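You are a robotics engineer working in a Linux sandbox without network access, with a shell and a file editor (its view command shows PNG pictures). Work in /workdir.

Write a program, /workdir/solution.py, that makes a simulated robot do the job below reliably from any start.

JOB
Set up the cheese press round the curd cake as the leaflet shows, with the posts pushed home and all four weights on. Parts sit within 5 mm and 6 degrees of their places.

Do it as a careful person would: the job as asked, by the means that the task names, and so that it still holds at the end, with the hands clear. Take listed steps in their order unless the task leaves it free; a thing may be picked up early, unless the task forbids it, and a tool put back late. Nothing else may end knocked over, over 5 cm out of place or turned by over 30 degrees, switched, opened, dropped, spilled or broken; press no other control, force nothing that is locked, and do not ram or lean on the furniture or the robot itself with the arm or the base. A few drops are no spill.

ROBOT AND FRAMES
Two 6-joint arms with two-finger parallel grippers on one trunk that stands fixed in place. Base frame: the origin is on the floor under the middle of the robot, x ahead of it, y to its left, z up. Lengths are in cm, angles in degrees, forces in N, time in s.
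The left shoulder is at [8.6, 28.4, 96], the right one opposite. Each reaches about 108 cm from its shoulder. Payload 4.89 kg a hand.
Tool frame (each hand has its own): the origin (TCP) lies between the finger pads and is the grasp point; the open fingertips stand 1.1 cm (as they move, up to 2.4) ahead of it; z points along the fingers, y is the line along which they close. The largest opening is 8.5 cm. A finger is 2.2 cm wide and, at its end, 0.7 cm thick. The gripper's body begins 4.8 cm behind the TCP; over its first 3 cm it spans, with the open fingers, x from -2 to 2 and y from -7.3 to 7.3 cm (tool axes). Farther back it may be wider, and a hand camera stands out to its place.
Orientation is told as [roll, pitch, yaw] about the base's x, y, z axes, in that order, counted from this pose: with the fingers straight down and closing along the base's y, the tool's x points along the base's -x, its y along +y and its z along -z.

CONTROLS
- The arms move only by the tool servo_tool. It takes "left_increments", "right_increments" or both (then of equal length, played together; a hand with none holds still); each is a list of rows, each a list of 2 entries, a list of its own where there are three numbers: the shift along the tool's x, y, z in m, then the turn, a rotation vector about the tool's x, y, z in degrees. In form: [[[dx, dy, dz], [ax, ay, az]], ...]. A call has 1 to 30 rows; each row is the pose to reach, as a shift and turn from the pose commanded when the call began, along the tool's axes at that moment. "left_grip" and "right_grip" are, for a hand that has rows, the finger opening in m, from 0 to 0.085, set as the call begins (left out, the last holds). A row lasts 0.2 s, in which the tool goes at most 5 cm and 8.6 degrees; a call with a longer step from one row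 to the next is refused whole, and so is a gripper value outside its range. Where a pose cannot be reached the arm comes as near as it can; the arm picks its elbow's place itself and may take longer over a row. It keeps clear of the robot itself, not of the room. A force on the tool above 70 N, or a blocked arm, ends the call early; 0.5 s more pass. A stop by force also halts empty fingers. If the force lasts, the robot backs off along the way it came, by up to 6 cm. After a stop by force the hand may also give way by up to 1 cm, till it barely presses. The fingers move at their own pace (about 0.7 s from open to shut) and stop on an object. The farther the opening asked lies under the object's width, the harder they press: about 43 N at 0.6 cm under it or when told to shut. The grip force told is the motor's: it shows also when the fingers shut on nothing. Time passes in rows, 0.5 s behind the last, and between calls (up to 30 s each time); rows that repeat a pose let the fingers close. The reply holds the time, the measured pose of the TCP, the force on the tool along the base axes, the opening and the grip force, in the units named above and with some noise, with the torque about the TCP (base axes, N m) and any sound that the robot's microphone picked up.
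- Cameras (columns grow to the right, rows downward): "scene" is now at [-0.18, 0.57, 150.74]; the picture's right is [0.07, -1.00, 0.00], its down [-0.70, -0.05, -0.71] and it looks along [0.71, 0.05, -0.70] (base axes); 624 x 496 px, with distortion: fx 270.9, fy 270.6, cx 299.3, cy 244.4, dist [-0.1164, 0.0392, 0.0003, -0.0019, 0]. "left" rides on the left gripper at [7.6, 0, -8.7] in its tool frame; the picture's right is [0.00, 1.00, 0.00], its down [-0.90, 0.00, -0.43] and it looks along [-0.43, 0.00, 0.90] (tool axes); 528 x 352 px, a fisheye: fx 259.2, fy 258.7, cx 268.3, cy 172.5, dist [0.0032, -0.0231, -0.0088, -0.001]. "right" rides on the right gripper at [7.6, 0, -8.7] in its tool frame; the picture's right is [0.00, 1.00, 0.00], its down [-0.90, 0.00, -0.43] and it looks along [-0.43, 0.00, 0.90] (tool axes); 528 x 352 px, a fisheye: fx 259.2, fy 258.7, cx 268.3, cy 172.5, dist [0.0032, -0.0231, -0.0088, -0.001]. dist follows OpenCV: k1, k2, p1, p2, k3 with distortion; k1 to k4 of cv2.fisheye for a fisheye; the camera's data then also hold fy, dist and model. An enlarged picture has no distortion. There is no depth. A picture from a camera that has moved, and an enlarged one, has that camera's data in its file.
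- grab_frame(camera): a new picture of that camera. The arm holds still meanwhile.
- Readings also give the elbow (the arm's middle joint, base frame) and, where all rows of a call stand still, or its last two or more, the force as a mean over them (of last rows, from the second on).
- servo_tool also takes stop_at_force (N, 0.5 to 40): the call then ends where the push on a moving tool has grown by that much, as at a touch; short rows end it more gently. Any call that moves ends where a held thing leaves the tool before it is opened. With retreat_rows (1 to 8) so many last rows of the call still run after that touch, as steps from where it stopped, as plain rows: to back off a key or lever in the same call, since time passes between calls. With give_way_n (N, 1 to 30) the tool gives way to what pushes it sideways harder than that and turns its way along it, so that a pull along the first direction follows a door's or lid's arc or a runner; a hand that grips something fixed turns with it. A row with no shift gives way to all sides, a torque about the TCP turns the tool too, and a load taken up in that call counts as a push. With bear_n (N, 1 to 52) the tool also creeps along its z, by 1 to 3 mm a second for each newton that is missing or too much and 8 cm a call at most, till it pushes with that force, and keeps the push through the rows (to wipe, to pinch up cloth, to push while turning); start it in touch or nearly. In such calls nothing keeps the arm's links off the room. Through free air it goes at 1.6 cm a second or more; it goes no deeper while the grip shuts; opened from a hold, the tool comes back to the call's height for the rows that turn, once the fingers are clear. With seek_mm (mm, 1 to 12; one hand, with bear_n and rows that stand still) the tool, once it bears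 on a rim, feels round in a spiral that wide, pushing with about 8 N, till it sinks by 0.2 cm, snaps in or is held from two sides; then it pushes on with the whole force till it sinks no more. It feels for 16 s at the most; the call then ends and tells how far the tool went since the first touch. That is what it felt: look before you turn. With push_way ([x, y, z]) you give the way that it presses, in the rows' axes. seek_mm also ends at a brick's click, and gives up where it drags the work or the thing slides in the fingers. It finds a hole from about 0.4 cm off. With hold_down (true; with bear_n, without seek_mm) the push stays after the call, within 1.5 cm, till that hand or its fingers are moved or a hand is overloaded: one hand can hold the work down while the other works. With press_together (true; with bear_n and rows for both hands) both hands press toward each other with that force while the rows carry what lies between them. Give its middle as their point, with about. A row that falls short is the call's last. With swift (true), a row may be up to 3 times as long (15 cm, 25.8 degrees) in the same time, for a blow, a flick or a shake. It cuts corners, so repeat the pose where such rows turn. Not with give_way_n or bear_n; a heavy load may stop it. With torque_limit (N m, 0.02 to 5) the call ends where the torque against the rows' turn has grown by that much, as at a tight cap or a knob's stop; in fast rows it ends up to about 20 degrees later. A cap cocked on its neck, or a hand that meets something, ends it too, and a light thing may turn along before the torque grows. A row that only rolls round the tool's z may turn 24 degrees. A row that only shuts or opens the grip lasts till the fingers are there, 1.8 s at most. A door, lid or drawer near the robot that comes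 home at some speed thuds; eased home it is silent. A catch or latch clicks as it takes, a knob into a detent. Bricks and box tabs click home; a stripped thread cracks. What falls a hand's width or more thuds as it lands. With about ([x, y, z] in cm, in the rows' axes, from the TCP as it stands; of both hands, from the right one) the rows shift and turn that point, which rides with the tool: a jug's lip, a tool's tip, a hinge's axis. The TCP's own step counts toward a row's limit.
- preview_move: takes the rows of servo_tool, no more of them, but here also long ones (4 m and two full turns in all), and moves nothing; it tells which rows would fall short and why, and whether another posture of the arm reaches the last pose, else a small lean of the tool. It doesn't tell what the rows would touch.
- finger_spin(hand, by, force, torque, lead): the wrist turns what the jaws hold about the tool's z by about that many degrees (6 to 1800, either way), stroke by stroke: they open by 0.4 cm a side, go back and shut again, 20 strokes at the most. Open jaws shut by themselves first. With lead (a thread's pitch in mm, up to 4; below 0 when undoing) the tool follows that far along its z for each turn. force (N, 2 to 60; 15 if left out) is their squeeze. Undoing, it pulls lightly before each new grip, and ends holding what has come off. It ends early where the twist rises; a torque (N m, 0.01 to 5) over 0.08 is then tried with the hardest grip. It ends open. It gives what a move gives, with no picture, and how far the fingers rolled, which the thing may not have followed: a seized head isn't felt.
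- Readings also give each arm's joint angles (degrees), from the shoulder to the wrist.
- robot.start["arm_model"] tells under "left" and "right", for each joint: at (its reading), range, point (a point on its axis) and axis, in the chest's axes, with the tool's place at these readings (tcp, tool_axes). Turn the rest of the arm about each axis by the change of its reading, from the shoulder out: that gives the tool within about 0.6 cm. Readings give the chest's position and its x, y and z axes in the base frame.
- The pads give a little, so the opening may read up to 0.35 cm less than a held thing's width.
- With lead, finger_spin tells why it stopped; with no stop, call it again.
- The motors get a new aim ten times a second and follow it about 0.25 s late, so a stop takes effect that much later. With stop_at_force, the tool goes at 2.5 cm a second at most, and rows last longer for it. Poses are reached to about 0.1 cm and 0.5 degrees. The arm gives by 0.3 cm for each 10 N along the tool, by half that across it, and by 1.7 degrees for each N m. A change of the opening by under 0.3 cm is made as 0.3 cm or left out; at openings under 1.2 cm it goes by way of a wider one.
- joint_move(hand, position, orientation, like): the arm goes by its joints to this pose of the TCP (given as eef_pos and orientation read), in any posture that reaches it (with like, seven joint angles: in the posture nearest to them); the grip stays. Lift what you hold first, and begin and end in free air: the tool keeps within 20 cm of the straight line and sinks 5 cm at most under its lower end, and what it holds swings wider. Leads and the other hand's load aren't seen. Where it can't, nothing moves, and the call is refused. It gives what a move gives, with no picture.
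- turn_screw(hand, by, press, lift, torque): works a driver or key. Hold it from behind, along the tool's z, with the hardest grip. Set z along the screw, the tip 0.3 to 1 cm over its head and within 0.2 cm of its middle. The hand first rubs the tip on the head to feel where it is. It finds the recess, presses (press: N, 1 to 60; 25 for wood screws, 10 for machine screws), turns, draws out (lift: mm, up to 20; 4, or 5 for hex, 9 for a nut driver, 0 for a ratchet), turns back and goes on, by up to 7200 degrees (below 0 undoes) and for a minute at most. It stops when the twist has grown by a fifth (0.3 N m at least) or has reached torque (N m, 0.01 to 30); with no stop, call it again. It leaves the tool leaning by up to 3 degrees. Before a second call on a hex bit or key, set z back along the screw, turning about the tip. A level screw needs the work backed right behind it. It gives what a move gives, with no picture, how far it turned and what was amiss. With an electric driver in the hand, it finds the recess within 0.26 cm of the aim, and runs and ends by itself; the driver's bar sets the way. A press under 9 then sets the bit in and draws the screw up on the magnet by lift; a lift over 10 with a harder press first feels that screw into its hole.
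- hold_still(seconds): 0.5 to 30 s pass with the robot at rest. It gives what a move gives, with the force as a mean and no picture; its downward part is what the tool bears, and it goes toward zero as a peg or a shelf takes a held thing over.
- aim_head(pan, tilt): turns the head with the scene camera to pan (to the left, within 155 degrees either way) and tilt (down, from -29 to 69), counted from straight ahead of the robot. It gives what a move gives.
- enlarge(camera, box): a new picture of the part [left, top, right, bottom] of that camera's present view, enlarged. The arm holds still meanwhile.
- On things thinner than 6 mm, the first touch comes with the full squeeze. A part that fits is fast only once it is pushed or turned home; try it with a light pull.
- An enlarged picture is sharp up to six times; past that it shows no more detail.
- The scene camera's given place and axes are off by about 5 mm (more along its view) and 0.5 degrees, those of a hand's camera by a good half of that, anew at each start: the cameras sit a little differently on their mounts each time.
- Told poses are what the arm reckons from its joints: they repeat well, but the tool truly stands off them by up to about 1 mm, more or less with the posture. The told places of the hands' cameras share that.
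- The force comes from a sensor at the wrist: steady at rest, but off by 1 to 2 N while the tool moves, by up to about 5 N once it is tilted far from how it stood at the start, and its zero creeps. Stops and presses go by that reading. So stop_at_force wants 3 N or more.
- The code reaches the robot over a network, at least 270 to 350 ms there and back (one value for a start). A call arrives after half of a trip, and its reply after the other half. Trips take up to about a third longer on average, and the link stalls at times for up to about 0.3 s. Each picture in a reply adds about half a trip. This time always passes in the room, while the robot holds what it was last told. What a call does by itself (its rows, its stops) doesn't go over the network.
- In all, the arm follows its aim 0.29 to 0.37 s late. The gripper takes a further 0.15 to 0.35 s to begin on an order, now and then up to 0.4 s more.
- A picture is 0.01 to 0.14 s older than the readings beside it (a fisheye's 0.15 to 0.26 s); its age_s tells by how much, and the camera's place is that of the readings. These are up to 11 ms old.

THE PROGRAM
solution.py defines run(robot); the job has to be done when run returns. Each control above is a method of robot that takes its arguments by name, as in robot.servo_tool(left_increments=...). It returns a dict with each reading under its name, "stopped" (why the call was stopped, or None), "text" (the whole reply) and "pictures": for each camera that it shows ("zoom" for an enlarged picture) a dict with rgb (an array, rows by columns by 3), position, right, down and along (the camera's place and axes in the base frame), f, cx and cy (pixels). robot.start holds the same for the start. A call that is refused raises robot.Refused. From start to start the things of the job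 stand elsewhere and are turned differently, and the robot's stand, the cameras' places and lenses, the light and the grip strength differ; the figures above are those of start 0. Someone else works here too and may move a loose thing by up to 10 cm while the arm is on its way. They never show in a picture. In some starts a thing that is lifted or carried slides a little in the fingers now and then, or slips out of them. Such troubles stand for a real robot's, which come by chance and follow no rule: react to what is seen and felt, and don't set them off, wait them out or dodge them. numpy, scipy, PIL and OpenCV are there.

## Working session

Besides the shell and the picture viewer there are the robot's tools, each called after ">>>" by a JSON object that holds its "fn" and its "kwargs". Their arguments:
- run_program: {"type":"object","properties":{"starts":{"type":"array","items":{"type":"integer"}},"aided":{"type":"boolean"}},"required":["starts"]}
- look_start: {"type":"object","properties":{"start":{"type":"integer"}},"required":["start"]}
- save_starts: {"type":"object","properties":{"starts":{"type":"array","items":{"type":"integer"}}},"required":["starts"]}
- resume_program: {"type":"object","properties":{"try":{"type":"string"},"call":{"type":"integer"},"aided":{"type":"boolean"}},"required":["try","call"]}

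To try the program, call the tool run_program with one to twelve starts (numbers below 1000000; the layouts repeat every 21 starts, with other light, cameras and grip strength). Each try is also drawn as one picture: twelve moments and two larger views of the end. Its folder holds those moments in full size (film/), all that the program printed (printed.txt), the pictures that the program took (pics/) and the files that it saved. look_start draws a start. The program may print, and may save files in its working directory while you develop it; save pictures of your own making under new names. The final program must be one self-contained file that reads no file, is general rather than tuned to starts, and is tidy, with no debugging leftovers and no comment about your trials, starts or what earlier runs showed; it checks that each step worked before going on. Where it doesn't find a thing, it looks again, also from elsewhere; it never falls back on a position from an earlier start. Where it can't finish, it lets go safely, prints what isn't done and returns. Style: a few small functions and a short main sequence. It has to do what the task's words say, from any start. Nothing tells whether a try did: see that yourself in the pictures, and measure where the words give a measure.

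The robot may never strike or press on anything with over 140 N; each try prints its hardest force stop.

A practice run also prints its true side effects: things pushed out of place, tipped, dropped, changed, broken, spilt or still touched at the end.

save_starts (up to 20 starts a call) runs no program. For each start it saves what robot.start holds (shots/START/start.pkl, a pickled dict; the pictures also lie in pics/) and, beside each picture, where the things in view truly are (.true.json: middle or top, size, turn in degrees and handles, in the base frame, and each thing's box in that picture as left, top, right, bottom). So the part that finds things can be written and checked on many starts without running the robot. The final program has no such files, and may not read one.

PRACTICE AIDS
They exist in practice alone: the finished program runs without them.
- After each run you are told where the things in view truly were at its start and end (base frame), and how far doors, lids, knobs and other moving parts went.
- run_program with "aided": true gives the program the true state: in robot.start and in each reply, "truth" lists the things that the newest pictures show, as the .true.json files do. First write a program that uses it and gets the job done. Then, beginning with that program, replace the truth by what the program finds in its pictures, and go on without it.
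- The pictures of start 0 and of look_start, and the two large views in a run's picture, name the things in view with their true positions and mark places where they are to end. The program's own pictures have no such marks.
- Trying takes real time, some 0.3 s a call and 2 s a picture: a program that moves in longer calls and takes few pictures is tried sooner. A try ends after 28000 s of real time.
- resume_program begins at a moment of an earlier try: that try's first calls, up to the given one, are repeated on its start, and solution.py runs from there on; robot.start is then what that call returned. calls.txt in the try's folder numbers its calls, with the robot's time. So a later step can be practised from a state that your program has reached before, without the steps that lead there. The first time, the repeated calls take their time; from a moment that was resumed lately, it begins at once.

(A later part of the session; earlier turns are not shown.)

```bash
cd /workdir && ls && wc -l src/*.py && diff -r src bak/src_067 && echo same && cat dev/build.sh
```

```text
__pycache__
bak
dev
pics
runs
shots
solution.py
src
start0
truth.py
  209 src/1_parts.py
  158 src/2_view.py
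  203 src/3_find.py
   87 src/4_arm.py
  150 src/5_plan.py
  173 src/6_rig.py
  214 src/7_bench.py
  254 src/8_job.py
 1448 total
same
#!/bin/bash
# build.sh [extra files]: sources + extras + harness -> solution.py
cd /workdir; cat src/*.py "$@" dev/harness.py > solution.py; python3 -m py_compile solution.py
```

```bash
cd /workdir && cat src/*.py > solution.py && python3 -m py_compile solution.py && sed -n 1,460p solution.py
```

```text
"""Sets up the cheese press as its leaflet shows. Lengths are in cm, angles in degrees."""
import itertools

import cv2
import numpy as np
from scipy.sparse.csgraph import dijkstra
from scipy.spatial.transform import Rotation

UP = np.array([0.0, 0.0, 1.0])


class Trouble(Exception):
    """A step did not go as planned."""


# ---------------------------------------------------------------- poses

def pose(position, rotation=np.eye(3)):
    """A 4 x 4 pose; several positions or rotations give a stack of them."""
    T = np.zeros(np.broadcast_shapes(np.shape(position)[:-1], rotation.shape[:-2]) + (4, 4))
    T[..., :3, :3], T[..., :3, 3], T[..., 3, 3] = rotation, position, 1
    return T


def turn(axes, angles):
    return Rotation.from_euler(axes, angles, degrees=True).as_matrix()


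def apply(T, points):
    return np.asarray(points) @ T[:3, :3].T + T[:3, 3]


def shifted(T, shift):
    return pose(T[..., :3, 3] + shift, T[..., :3, :3])


def heading(T):
    return np.degrees(np.arctan2(T[1, 0], T[0, 0]))


def lean(T):
    return np.degrees(np.arccos(np.clip(T[2, 2], -1, 1)))


def wrap(angle, period=360.0):
    return (angle + period / 2) % period - period / 2


def unit(v):
    return v / (np.linalg.norm(v, axis=-1, keepdims=True) + 1e-12)


def circle(radius, z, count=48, centre=(0, 0)):
    a = np.linspace(0, 2 * np.pi, count, endpoint=False)
    return np.c_[centre[0] + radius * np.cos(a), centre[1] + radius * np.sin(a), np.full(count, z)]


# ---------------------------------------------------------------- the parts

class Shape:
    """A turned profile of (radius, height) corners and/or a plate with four holes.

    The origin lies under the middle. The profile runs outward, up and back inward.
    """
    CELL, FAR = 0.025, 9.0

    def __init__(self, colour, profile=(), plate=None, holes=None, studs=(), fallen_colour=None):
        self.colour, self.fallen_colour, self.plate, self.studs = colour, fallen_colour or colour, plate, studs
        self.profile = np.array(profile, float).reshape(-1, 2)
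        self.holes = [(i * holes[0], j * holes[1]) for i in (-1, 1) for j in (-1, 1)] if holes else []
        self.bore = holes[2] if holes else 0
        self.radius, self.height = self.profile.max(0) if profile else (0, plate[2])
        self.extent = np.hypot(*plate[:2]) if plate else self.radius
        if profile:
            size = np.array([self.height + 2 * self.FAR, self.radius + self.FAR]) / self.CELL
            solid = np.zeros(size.astype(int), np.uint8)
            cv2.fillPoly(solid, [np.round((self.profile + [0, self.FAR]) / self.CELL).astype(np.int32)], 1)
            outside, inside = (cv2.distanceTransform(m, cv2.DIST_L2, 0) for m in (1 - solid, solid))
            self.field = (outside - inside) * self.CELL

    def distance(self, points):
        """Signed distance of points (own frame) from the surface, up to FAR."""
        distance = np.full(points.shape[:-1], self.FAR)
        if len(self.profile):
            row = np.clip((points[..., 2] + self.FAR) / self.CELL + 0.5, 0, len(self.field) - 1)
            col = np.minimum(np.hypot(points[..., 0], points[..., 1]) / self.CELL + 0.5, self.field.shape[1] - 1)
            distance = self.field[row.astype(int), col.astype(int)]
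        if self.plate:
            half = np.array(self.plate) * [1, 1, 0.5]
            beyond = np.abs(points - half * UP) - half
            box = np.linalg.norm(np.maximum(beyond, 0), axis=-1) + np.minimum(beyond.max(-1), 0)
            distance = np.minimum(distance, box)
        for stud in self.studs:
            distance = np.minimum(distance, np.linalg.norm(points - stud, axis=-1) - 0.65)
        return distance

    def skin(self):
        """Points spread over the outside."""
        if self.plate:
            x, y, z = self.plate
            faces = itertools.product(np.linspace(-x, x, 9), np.linspace(-y, y, 8), [0, z])
            return np.vstack([list(faces), circle(self.radius, self.height, 4)])
        heights = np.linspace(0, self.height, int(self.height / 2) + 2)
        return np.vstack([circle(self.radius, z, int(4 + 3 * self.radius)) for z in heights] + [[0, 0, 0]])

    def edges(self, eye):
        """Points and tangents of the outlines and creases that face the eye (own frame)."""
        found = []

        def line(a, b):
            count = int(np.clip(np.linalg.norm(b - a) / 0.35, 2, 30))
            steps = (np.arange(count)[:, None] + 0.5) / count
            found.append((a + steps * (b - a), np.tile(unit(b - a), (count, 1))))

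        sides = np.roll(self.profile, -1, 0) - self.profile
        normals = unit(np.c_[sides[:, 1], -sides[:, 0]])
        for k, (r, z) in enumerate(self.profile):
            if r == 0:
                continue
            points = circle(r, z, 64 if r > 1.5 else 24)
            out = unit(points * [1, 1, 0])
            faces = [((n[0] * out + n[1] * UP) * (eye - points)).sum(1) > 0 for n in (normals[k - 1], normals[k])]
            crease = normals[k - 1] @ normals[k] < 0.6
            keep = (faces[0] != faces[1]) | (faces[0] & crease)
            found.append((points[keep], np.cross(UP, out)[keep]))
            if normals[k, 0] > 0.2 and np.linalg.norm(sides[k]) > 0.5:
                cosine = (r - normals[k, 1] / normals[k, 0] * (eye[2] - z)) / np.hypot(*eye[:2])
                for sign in (-1, 1) if abs(cosine) < 1 else ():
                    a = np.arctan2(eye[1], eye[0]) + sign * np.arccos(cosine)
                    line(*[np.array([p[0] * np.cos(a), p[0] * np.sin(a), p[1]])
                           for p in (self.profile[k], self.profile[k] + sides[k])])
        if self.plate:
            corners = np.array([[1, 1, 1], [-1, 1, 1], [-1, -1, 1], [1, -1, 1]]) * self.plate
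            for a, b in zip(corners, np.roll(corners, -1, 0)):
                line(a, b)
            for hole in self.holes:
                points = circle(self.bore, self.plate[2], 24, hole)
                found.append((points, np.cross(UP, unit(points - points.mean(0)))))
        return np.vstack([f[0] for f in found]), np.vstack([f[1] for f in found])


def tube(bore, radius, height):
    return [(bore, 0), (radius, 0), (radius, height), (bore, height)]


SHAPES = {
    "base": Shape("brown", plate=(8.8, 7.2, 3.2), holes=(6.6, 5.1, 0.72), studs=circle(5.5, 3.5, 4)),
    "pan": Shape("blue", [(0, 0), (5, 0), (5, 1.97), (4.7, 1.97), (4.7, 0.35), (2.93, 0.35), (2.8, 0.7), (0, 0.7)]),
    "curd": Shape("cream", [(0, 0), (2.45, 0), (2.8, 0.45), (2.8, 4.55), (2.45, 5), (0, 5)]),
    "mould": Shape("dark", tube(3.07, 3.36, 7.5), fallen_colour="white"),
    "follower": Shape("yellow", [(0, 0), (2.75, 0), (2.95, 0.2), (2.95, 1.2), (0.89, 1.2),
                                 (0.89, 3.3), (0.7, 3.6), (0, 3.6)]),
    "block": Shape("green", tube(0.98, 1.99, 5)),
    "post": Shape("amber", [(0, 0), (0.53, 0), (0.7, 0.3), (0.7, 18.4), (0.35, 19.2), (0, 19.2)]),
    "board": Shape("yellow", [(0, 1), (0.6, 1), (0.6, 11.5), (0.38, 12.2), (0, 12.2)],
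                   plate=(8.8, 7.2, 1.6), holes=(6.6, 5.1, 0.77)),
    "large weight": Shape("dark", tube(0.72, 2.79, 2.73)),
    "small weight": Shape("red", tube(0.72, 2.29, 2.09)),
    "rack": Shape("orange", plate=(5.5, 5.5, 4.5), holes=(3.0, 3.0, 0.8)),
    "leaflet": Shape("white", plate=(15.3, 21.5, 0.1)),
    "saucer": Shape("white", [(0, 0), (3.5, 0), (5.2, 0.7), (0, 0.7)]),
}
REVERSIBLE = ("curd", "mould", "block", "large weight", "small weight")


class Part:
    def __init__(self, kind, T):
        self.kind, self.shape, self.T = kind, SHAPES[kind], T
        self.squash = np.eye(4)

    @property
    def at(self):
        return self.T[:3, 3]

    @property
    def middle(self):
        return self.point(z=self.shape.height / 2)

    @property
    def lies(self):
        return 65 < lean(self.T) < 115

    @property
    def stands(self):
        return lean(self.T) < 9

    @property
    def colour(self):
        return self.shape.colour if self.stands else self.shape.fallen_colour

    @property
    def end_for_end(self):
        return self.T @ pose(self.shape.height * UP, turn("x", 180))

    def point(self, x=0.0, y=0.0, z=0.0):
        return apply(self.T, [x, y, z])

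    def ends_either_way(self):
        """Gives a lying part whose ends are alike each of them for a foot in turn; any other stays as it is."""
        yield self
        if self.lies and self.kind in REVERSIBLE:
            self.T = self.end_for_end
            yield self

    def skin(self):
        return apply(self.T, self.shape.skin())

    def distance(self, points):
        return self.shape.distance(apply(np.linalg.inv(self.T @ self.squash), points))


# ---------------------------------------------------------------- pictures and model fitting

class View:
    """A picture with its camera. `mount` is the camera's shared correction: turn (rad), shift."""

    def __init__(self, picture, mount, robot_balls):
        self.data, self.mount, self.robot_balls = picture, mount, robot_balls
        self.rgb = np.asarray(picture["rgb"])
        self.told = pose(picture["position"], Rotation.from_matrix(
            np.c_[picture["right"], picture["down"], picture["along"]]).as_matrix())

    @property
    def T(self):
        return self.told @ pose(self.mount[3:], Rotation.from_rotvec(self.mount[:3]).as_matrix())

    @property
    def eye(self):
        return self.T[:3, 3]

    def project(self, points):
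        c = self.data
        x, y, z = np.moveaxis(apply(np.linalg.inv(self.T), points), -1, 0)
        if c.get("model") == "fisheye":
            r = np.hypot(x, y) + 1e-9
            t = np.minimum(np.arctan2(r, z), 1.3)
            gain = t * np.polyval([*c["dist"][::-1], 1], t * t) / r
            x, y = x * gain, y * gain
        else:
            x, y = x / np.maximum(z, 1e-3), y / np.maximum(z, 1e-3)
            if c.get("model") == "radial":
                k1, k2, p1, p2, k3 = c["dist"]
                r2 = x * x + y * y
                gain = np.polyval([k3, k2, k1, 1], r2)
                x, y = (x * gain + 2 * p1 * x * y + p2 * (r2 + 2 * x * x),
                        y * gain + 2 * p2 * x * y + p1 * (r2 + 2 * y * y))
        return np.stack([c["f"] * x + c["cx"], c.get("fy", c["f"]) * y + c["cy"]], -1)

    def covers(self, uv):
        height, width = self.rgb.shape[:2]
        inside = ((uv > 2) & (uv < [width - 3, height - 3])).all(-1)
        if self.data.get("model") == "fisheye":
            inside &= np.hypot(uv[..., 0] - self.data["cx"], uv[..., 1] - self.data["cy"]) < 0.95 * self.data["f"]
        return inside

    def pixels_per_cm(self, point):
        return np.linalg.norm(self.project(point + 0.1 * self.T[:3, 1]) - self.project(point)) * 10

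    def sees(self, points, parts):
        """Which points are in the picture and hidden neither by the robot nor by these parts."""
        seen = self.covers(self.project(points))
        way, span = unit(self.eye - points), np.linalg.norm(self.eye - points, axis=1)
        centres, radii = self.robot_balls[:, :3] - self.eye, self.robot_balls[:, 3]
        along = -way @ centres.T
        off2 = (centres ** 2).sum(1) - along ** 2
        seen &= ~((off2 < radii ** 2) & (along > radii) & (along - radii < span[:, None])).any(1)
        for part in parts:
            size = np.hypot(part.shape.extent, part.shape.height / 2)
            to_middle = part.middle - points
            mid = (to_middle * way).sum(1)
            near = seen & (mid > -size) & ((to_middle ** 2).sum(1) - mid ** 2 < size ** 2)
            steps = np.clip(mid[near, None] + np.arange(-size, size, 0.15), 0.1, span[near, None])
            rays = points[near, None] + steps[..., None] * way[near, None]
            seen[near] = (part.distance(rays) > -0.06).all(1)
        return seen

    def outline(self, part, others=()):
        """The part's visible edge points, their tangents and their normals in the picture."""
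        T = part.T @ part.squash
        points, tangents = part.shape.edges(apply(np.linalg.inv(T), self.eye))
        points, tangents = apply(T, points), tangents @ T[:3, :3].T
        seen = self.sees(points, {part, *others})
        points, tangents = points[seen], tangents[seen]
        along = unit(self.project(points + 0.05 * tangents) - self.project(points))
        return points, along[:, ::-1] * [1, -1]


def sample(image, uv):
    flat = uv.reshape(-1, uv.shape[-2], 2).astype(np.float32)
    values = cv2.remap(image, flat, None, cv2.INTER_LINEAR, borderMode=cv2.BORDER_REPLICATE)
    return values.reshape(uv.shape[:-1] + image.shape[2:])


def edge_offsets(view, points, normals, reach):
    """How far (px) along each normal the likeliest edge within reach (cm) lies, and its weight."""
    scale = view.pixels_per_cm(points.mean(0))
    half = max(2.0, reach * scale)
    blur = max(0.7, 0.025 * scale)
    image = cv2.GaussianBlur(np.log(view.rgb.astype(np.float32) + 25), (0, 0), blur)
    steps = np.linspace(-half - 1, half + 1, 41)
    lines = view.project(points)[:, None] + steps[:, None] * normals[:, None]
    profile = sum(sample(image, lines + side * blur * normals[:, None, ::-1] * [1, -1]) for side in (-1.5, 0, 1.5)) / 3
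    slope = np.linalg.norm(np.gradient(profile, steps, axis=1), axis=2) * blur
    before, here, after = slope[:, :-2], slope[:, 1:-1], slope[:, 2:]
    strength = here / (here + 0.08) * ((here >= before) & (here > after))
    best = np.argmax(strength * np.exp(-(steps[1:-1] / half) ** 2), axis=1)
    a, b, c, weight = (v[np.arange(len(best)), best] for v in (before, here, after, strength))
    offset = steps[best + 1] + (steps[1] - steps[0]) * 0.5 * (a - c) / np.minimum(a - 2 * b + c, -1e-9)
    return offset, weight * (b > 0.025), scale


def edge_equations(view, part, others, reach):
    """Weighted linear equations for small moves of the part and of the camera's mount."""
    points, normals = view.outline(part, others)
    if len(points) < 8:
        return None
    offset, weight, scale = edge_offsets(view, points, normals, reach)
    uv = view.project(points)
    gain = np.stack([((view.project(points + 0.01 * e) - uv) * normals).sum(1) for e in np.eye(3)], 1) * 100
    for_part = np.c_[np.cross(points - part.middle, gain), gain]
    local, local_gain = apply(np.linalg.inv(view.T), points), gain @ view.T[:3, :3]
    for_mount = -np.c_[np.cross(local, local_gain), local_gain]
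    noise = np.hypot(0.5, 0.3 * reach * scale)
    return for_part / noise, for_mount / noise, offset / noise, weight


def fit(freedoms, views, others=(), reaches=(0.5, 0.3, 0.2, 0.12, 0.12), mounts=(), play=0.4):
    """Moves parts, and the given camera mounts, until their edges lie on those in the views.

    freedoms maps each part to how far it may go: (lean, turn, shift along the table, up); play is the mounts'.
    """
    parts = list(freedoms)
    spread = np.concatenate(
        [[*np.radians([tip, tip, spin * bool(part.shape.plate or part.lies)]), shift, shift, up]
         for part, (tip, spin, shift, up) in freedoms.items()] + [[play / 50] * 3 + [play] * 3] * len(mounts))
    moved = np.zeros(len(spread))
    for reach in reaches:
        rows, offsets, weights = [np.zeros((0, len(spread)))], [[]], [[]]
        for view, (k, part) in itertools.product(views, enumerate(parts)):
            equations = edge_equations(view, part, [*parts, *others], reach)
            if equations:
                block = np.zeros((len(equations[2]), len(spread)))
                block[:, 6 * k:6 * k + 6] = equations[0]
                for m, mount in enumerate(mounts, len(parts)):
                    block[:, 6 * m:6 * m + 6] = equations[1] * (mount is view.mount)
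                rows.append(block * spread), offsets.append(equations[2]), weights.append(equations[3])
        A, b, w = np.vstack(rows), np.concatenate(offsets), np.concatenate(weights)
        step = np.zeros(len(spread))
        for _ in range(6):
            Aw = A.T * (0.3 * w / (1 + (A @ step - b) ** 2))
            step = np.linalg.solve(Aw @ A + np.eye(len(spread)), Aw @ b - moved)
        moved += step
        moves = (step * spread).reshape(-1, 6)
        for part, move in zip(parts, moves):
            middle = part.middle
            part.T = pose(middle + move[3:], Rotation.from_rotvec(move[:3]).as_matrix()) @ shifted(part.T, -middle)
        for mount, move in zip(mounts, moves[len(parts):]):
            mount += move


def support(view, part, others=(), reach=0.1):
    """The share of the part's visible edges that the picture bears out, and how many are visible."""
    points, normals = view.outline(part, others)
    if len(points) < 8:
        return 0.0, 0
    offset, weight, scale = edge_offsets(view, points, normals, 2 * reach)
    return np.mean((weight > 0) & (np.abs(offset) < max(1.0, reach * scale))), len(points)


# ---------------------------------------------------------------- finding things

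# Bounds of log red/green, log green/blue and log brightness, against the table top's.
COLOURS = {"brown": ((0.15, 0.0, -1.3), (0.55, 0.35, -0.2)), "orange": ((0.08, 0.15, -0.8), (0.5, 0.6, 0.3)),
           "yellow": ((-0.16, 0.04, -0.1), (0.2, 0.55, 0.7)), "cream": ((-0.22, -0.2, 0.18), (0.03, 0.35, 0.9)),
           "white": ((-0.32, -0.32, 0.0), (-0.02, -0.04, 1.0)), "blue": ((-0.8, -0.6, -0.6), (-0.15, -0.17, 0.6)),
           "green": ((-1.0, -0.02, -1.2), (-0.28, 0.55, 0.3)), "red": ((0.3, -0.45, -1.3), (2.2, 0.12, 0.2)),
           "dark": ((-0.22, -0.32, -2.5), (0.14, 0.15, -0.3)), "amber": ((-0.1, 0.15, -0.8), (0.5, 0.7, 0.7))}
WORK_AREA = np.array([[54, -72], [114, 72]])


def grid(area, step, height):
    x, y = np.meshgrid(*(np.arange(low, high, step) for low, high in np.transpose(area)))
    return np.c_[x.ravel(), y.ravel(), np.full(x.size, height)]


def passes_for(colour, other):
    typical, (low, high) = np.mean(COLOURS[colour], axis=0), COLOURS[other]
    return (typical >= low).all() and (typical <= high).all()


def colour_match(view, colour, table, known):
    """1 where the picture has this colour, else 0; a little where a known thing shows."""
    image = np.log(cv2.GaussianBlur(view.rgb, (0, 0), 0.8) + 8.0) @ [[1, 0, 1 / 3], [-1, 1, 1 / 3], [0, -1, 1 / 3]]
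    spots = grid(WORK_AREA + [[8, 14], [-10, -14]], 2.0, table)
    image -= np.median(sample(image, view.project(spots[view.sees(spots, ())])), axis=0)
    match = cv2.inRange(image, *COLOURS[colour]).astype(np.float32) / 255
    for part in known:
        outline = view.project(part.skin())
        if view.covers(outline).any():
            cv2.fillConvexPoly(match, cv2.convexHull(np.clip(outline, -3000, 3000).astype(np.int32)), 0.15)
    return match


def standing(kind):
    """How a thing may stand, at the origin."""
    if kind == "leaflet":
        return [pose(13 * UP, turn("yz", [-58, yaw])) for yaw in range(-20, 21, 2)]
    return [pose([0, 0, 0], turn("z", yaw)) for yaw in (range(0, 180, 4) if SHAPES[kind].plate else [0])]


def lying(kind, yaws=None):
    """How a thing may lie on its side, at the origin."""
    shape = SHAPES[kind]
    yaws = yaws or (range(0, 180, 4) if kind == "post" else range(0, 180, 12) if kind in REVERSIBLE else ())
    return [pose(shape.radius * UP, turn("yz", [90, yaw])) @ pose(-shape.height / 2 * UP) for yaw in yaws]


def colour_at(view, match, points):
    uv = view.project(points)
    return sample(match, uv) * view.covers(uv)


def colour_fill(view, match, shape, poses):
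    """How much more of the colour lies within the outline than round it, for each of the poses."""
    skin = shape.skin()
    spokes = skin - skin.mean(0)
    inner, outer = (colour_at(view, match, points @ poses[:, :3, :3].swapaxes(1, 2) + poses[:, None, :3, 3]).mean(1)
                    for points in (skin - 0.2 * spokes, skin + unit(spokes) * (1 + shape.extent / 8)))
    return inner - 0.5 * outer


def colour_guesses(view, match, kind, rests, level):
    """The few spots at this level on which the thing's colour suggests that it rests."""
    shape = SHAPES[kind]
    spots = grid(WORK_AREA + [[0, 0], [12 * (kind == "leaflet"), 0]], 0.6 + shape.extent / 15, level)
    uv = view.project(spots + apply(rests[0], shape.height / 2 * UP))
    spots = spots[view.covers(uv) & (sample(cv2.dilate(match, np.ones((15, 15))), uv) > 0.5)]
    rests = rests[::8 if shape.plate else 2]
    scores = np.max([colour_fill(view, match, shape, shifted(T, spots)) for T in rests], axis=0) if len(spots) else [0]
    guesses = []
    while len(guesses) < (4 if shape.plate else 10) and max(scores) > max(0.18, 0.4 * guesses[0][0] if guesses else 0):
        guesses.append((scores.max(), spots[scores.argmax()]))
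        scores[np.linalg.norm(spots - guesses[-1][1], axis=1) < 1 + shape.extent] = 0
    return [spot for _, spot in guesses]


def snap(view, kind, poses, known, span):
    """Of these poses, each shifted along the table by up to span, the one that meets most edges, with its score."""
    scale = view.pixels_per_cm(poses[0][:3, 3])
    blur, step = max(0.8, 0.06 * scale), 0.25 + span / 40
    image = cv2.GaussianBlur(np.log(view.rgb.astype(np.float32) + 25), (0, 0), blur)
    down, right = np.gradient(image * blur, axis=(0, 1))
    slopes = [np.linalg.norm(np.cos(a) * right + np.sin(a) * down, axis=2) for a in np.arange(8) * np.pi / 8]
    square = np.ones((2 * int(step * scale / 2) + 1,) * 2, np.uint8)
    edges = np.array([cv2.dilate(s / (s + 0.06), square) - across / (across + 0.06)
                      for s, across in zip(slopes, slopes[4:] + slopes[:4])])
    shifts, best = grid([[-span, -span], [span, span]], step, 0), (-np.inf, poses[0])
    for T in poses:
        points, normals = view.outline(Part(kind, T), known)
        points, normals = points[::len(points) // 90 + 1], normals[::len(points) // 90 + 1]
```

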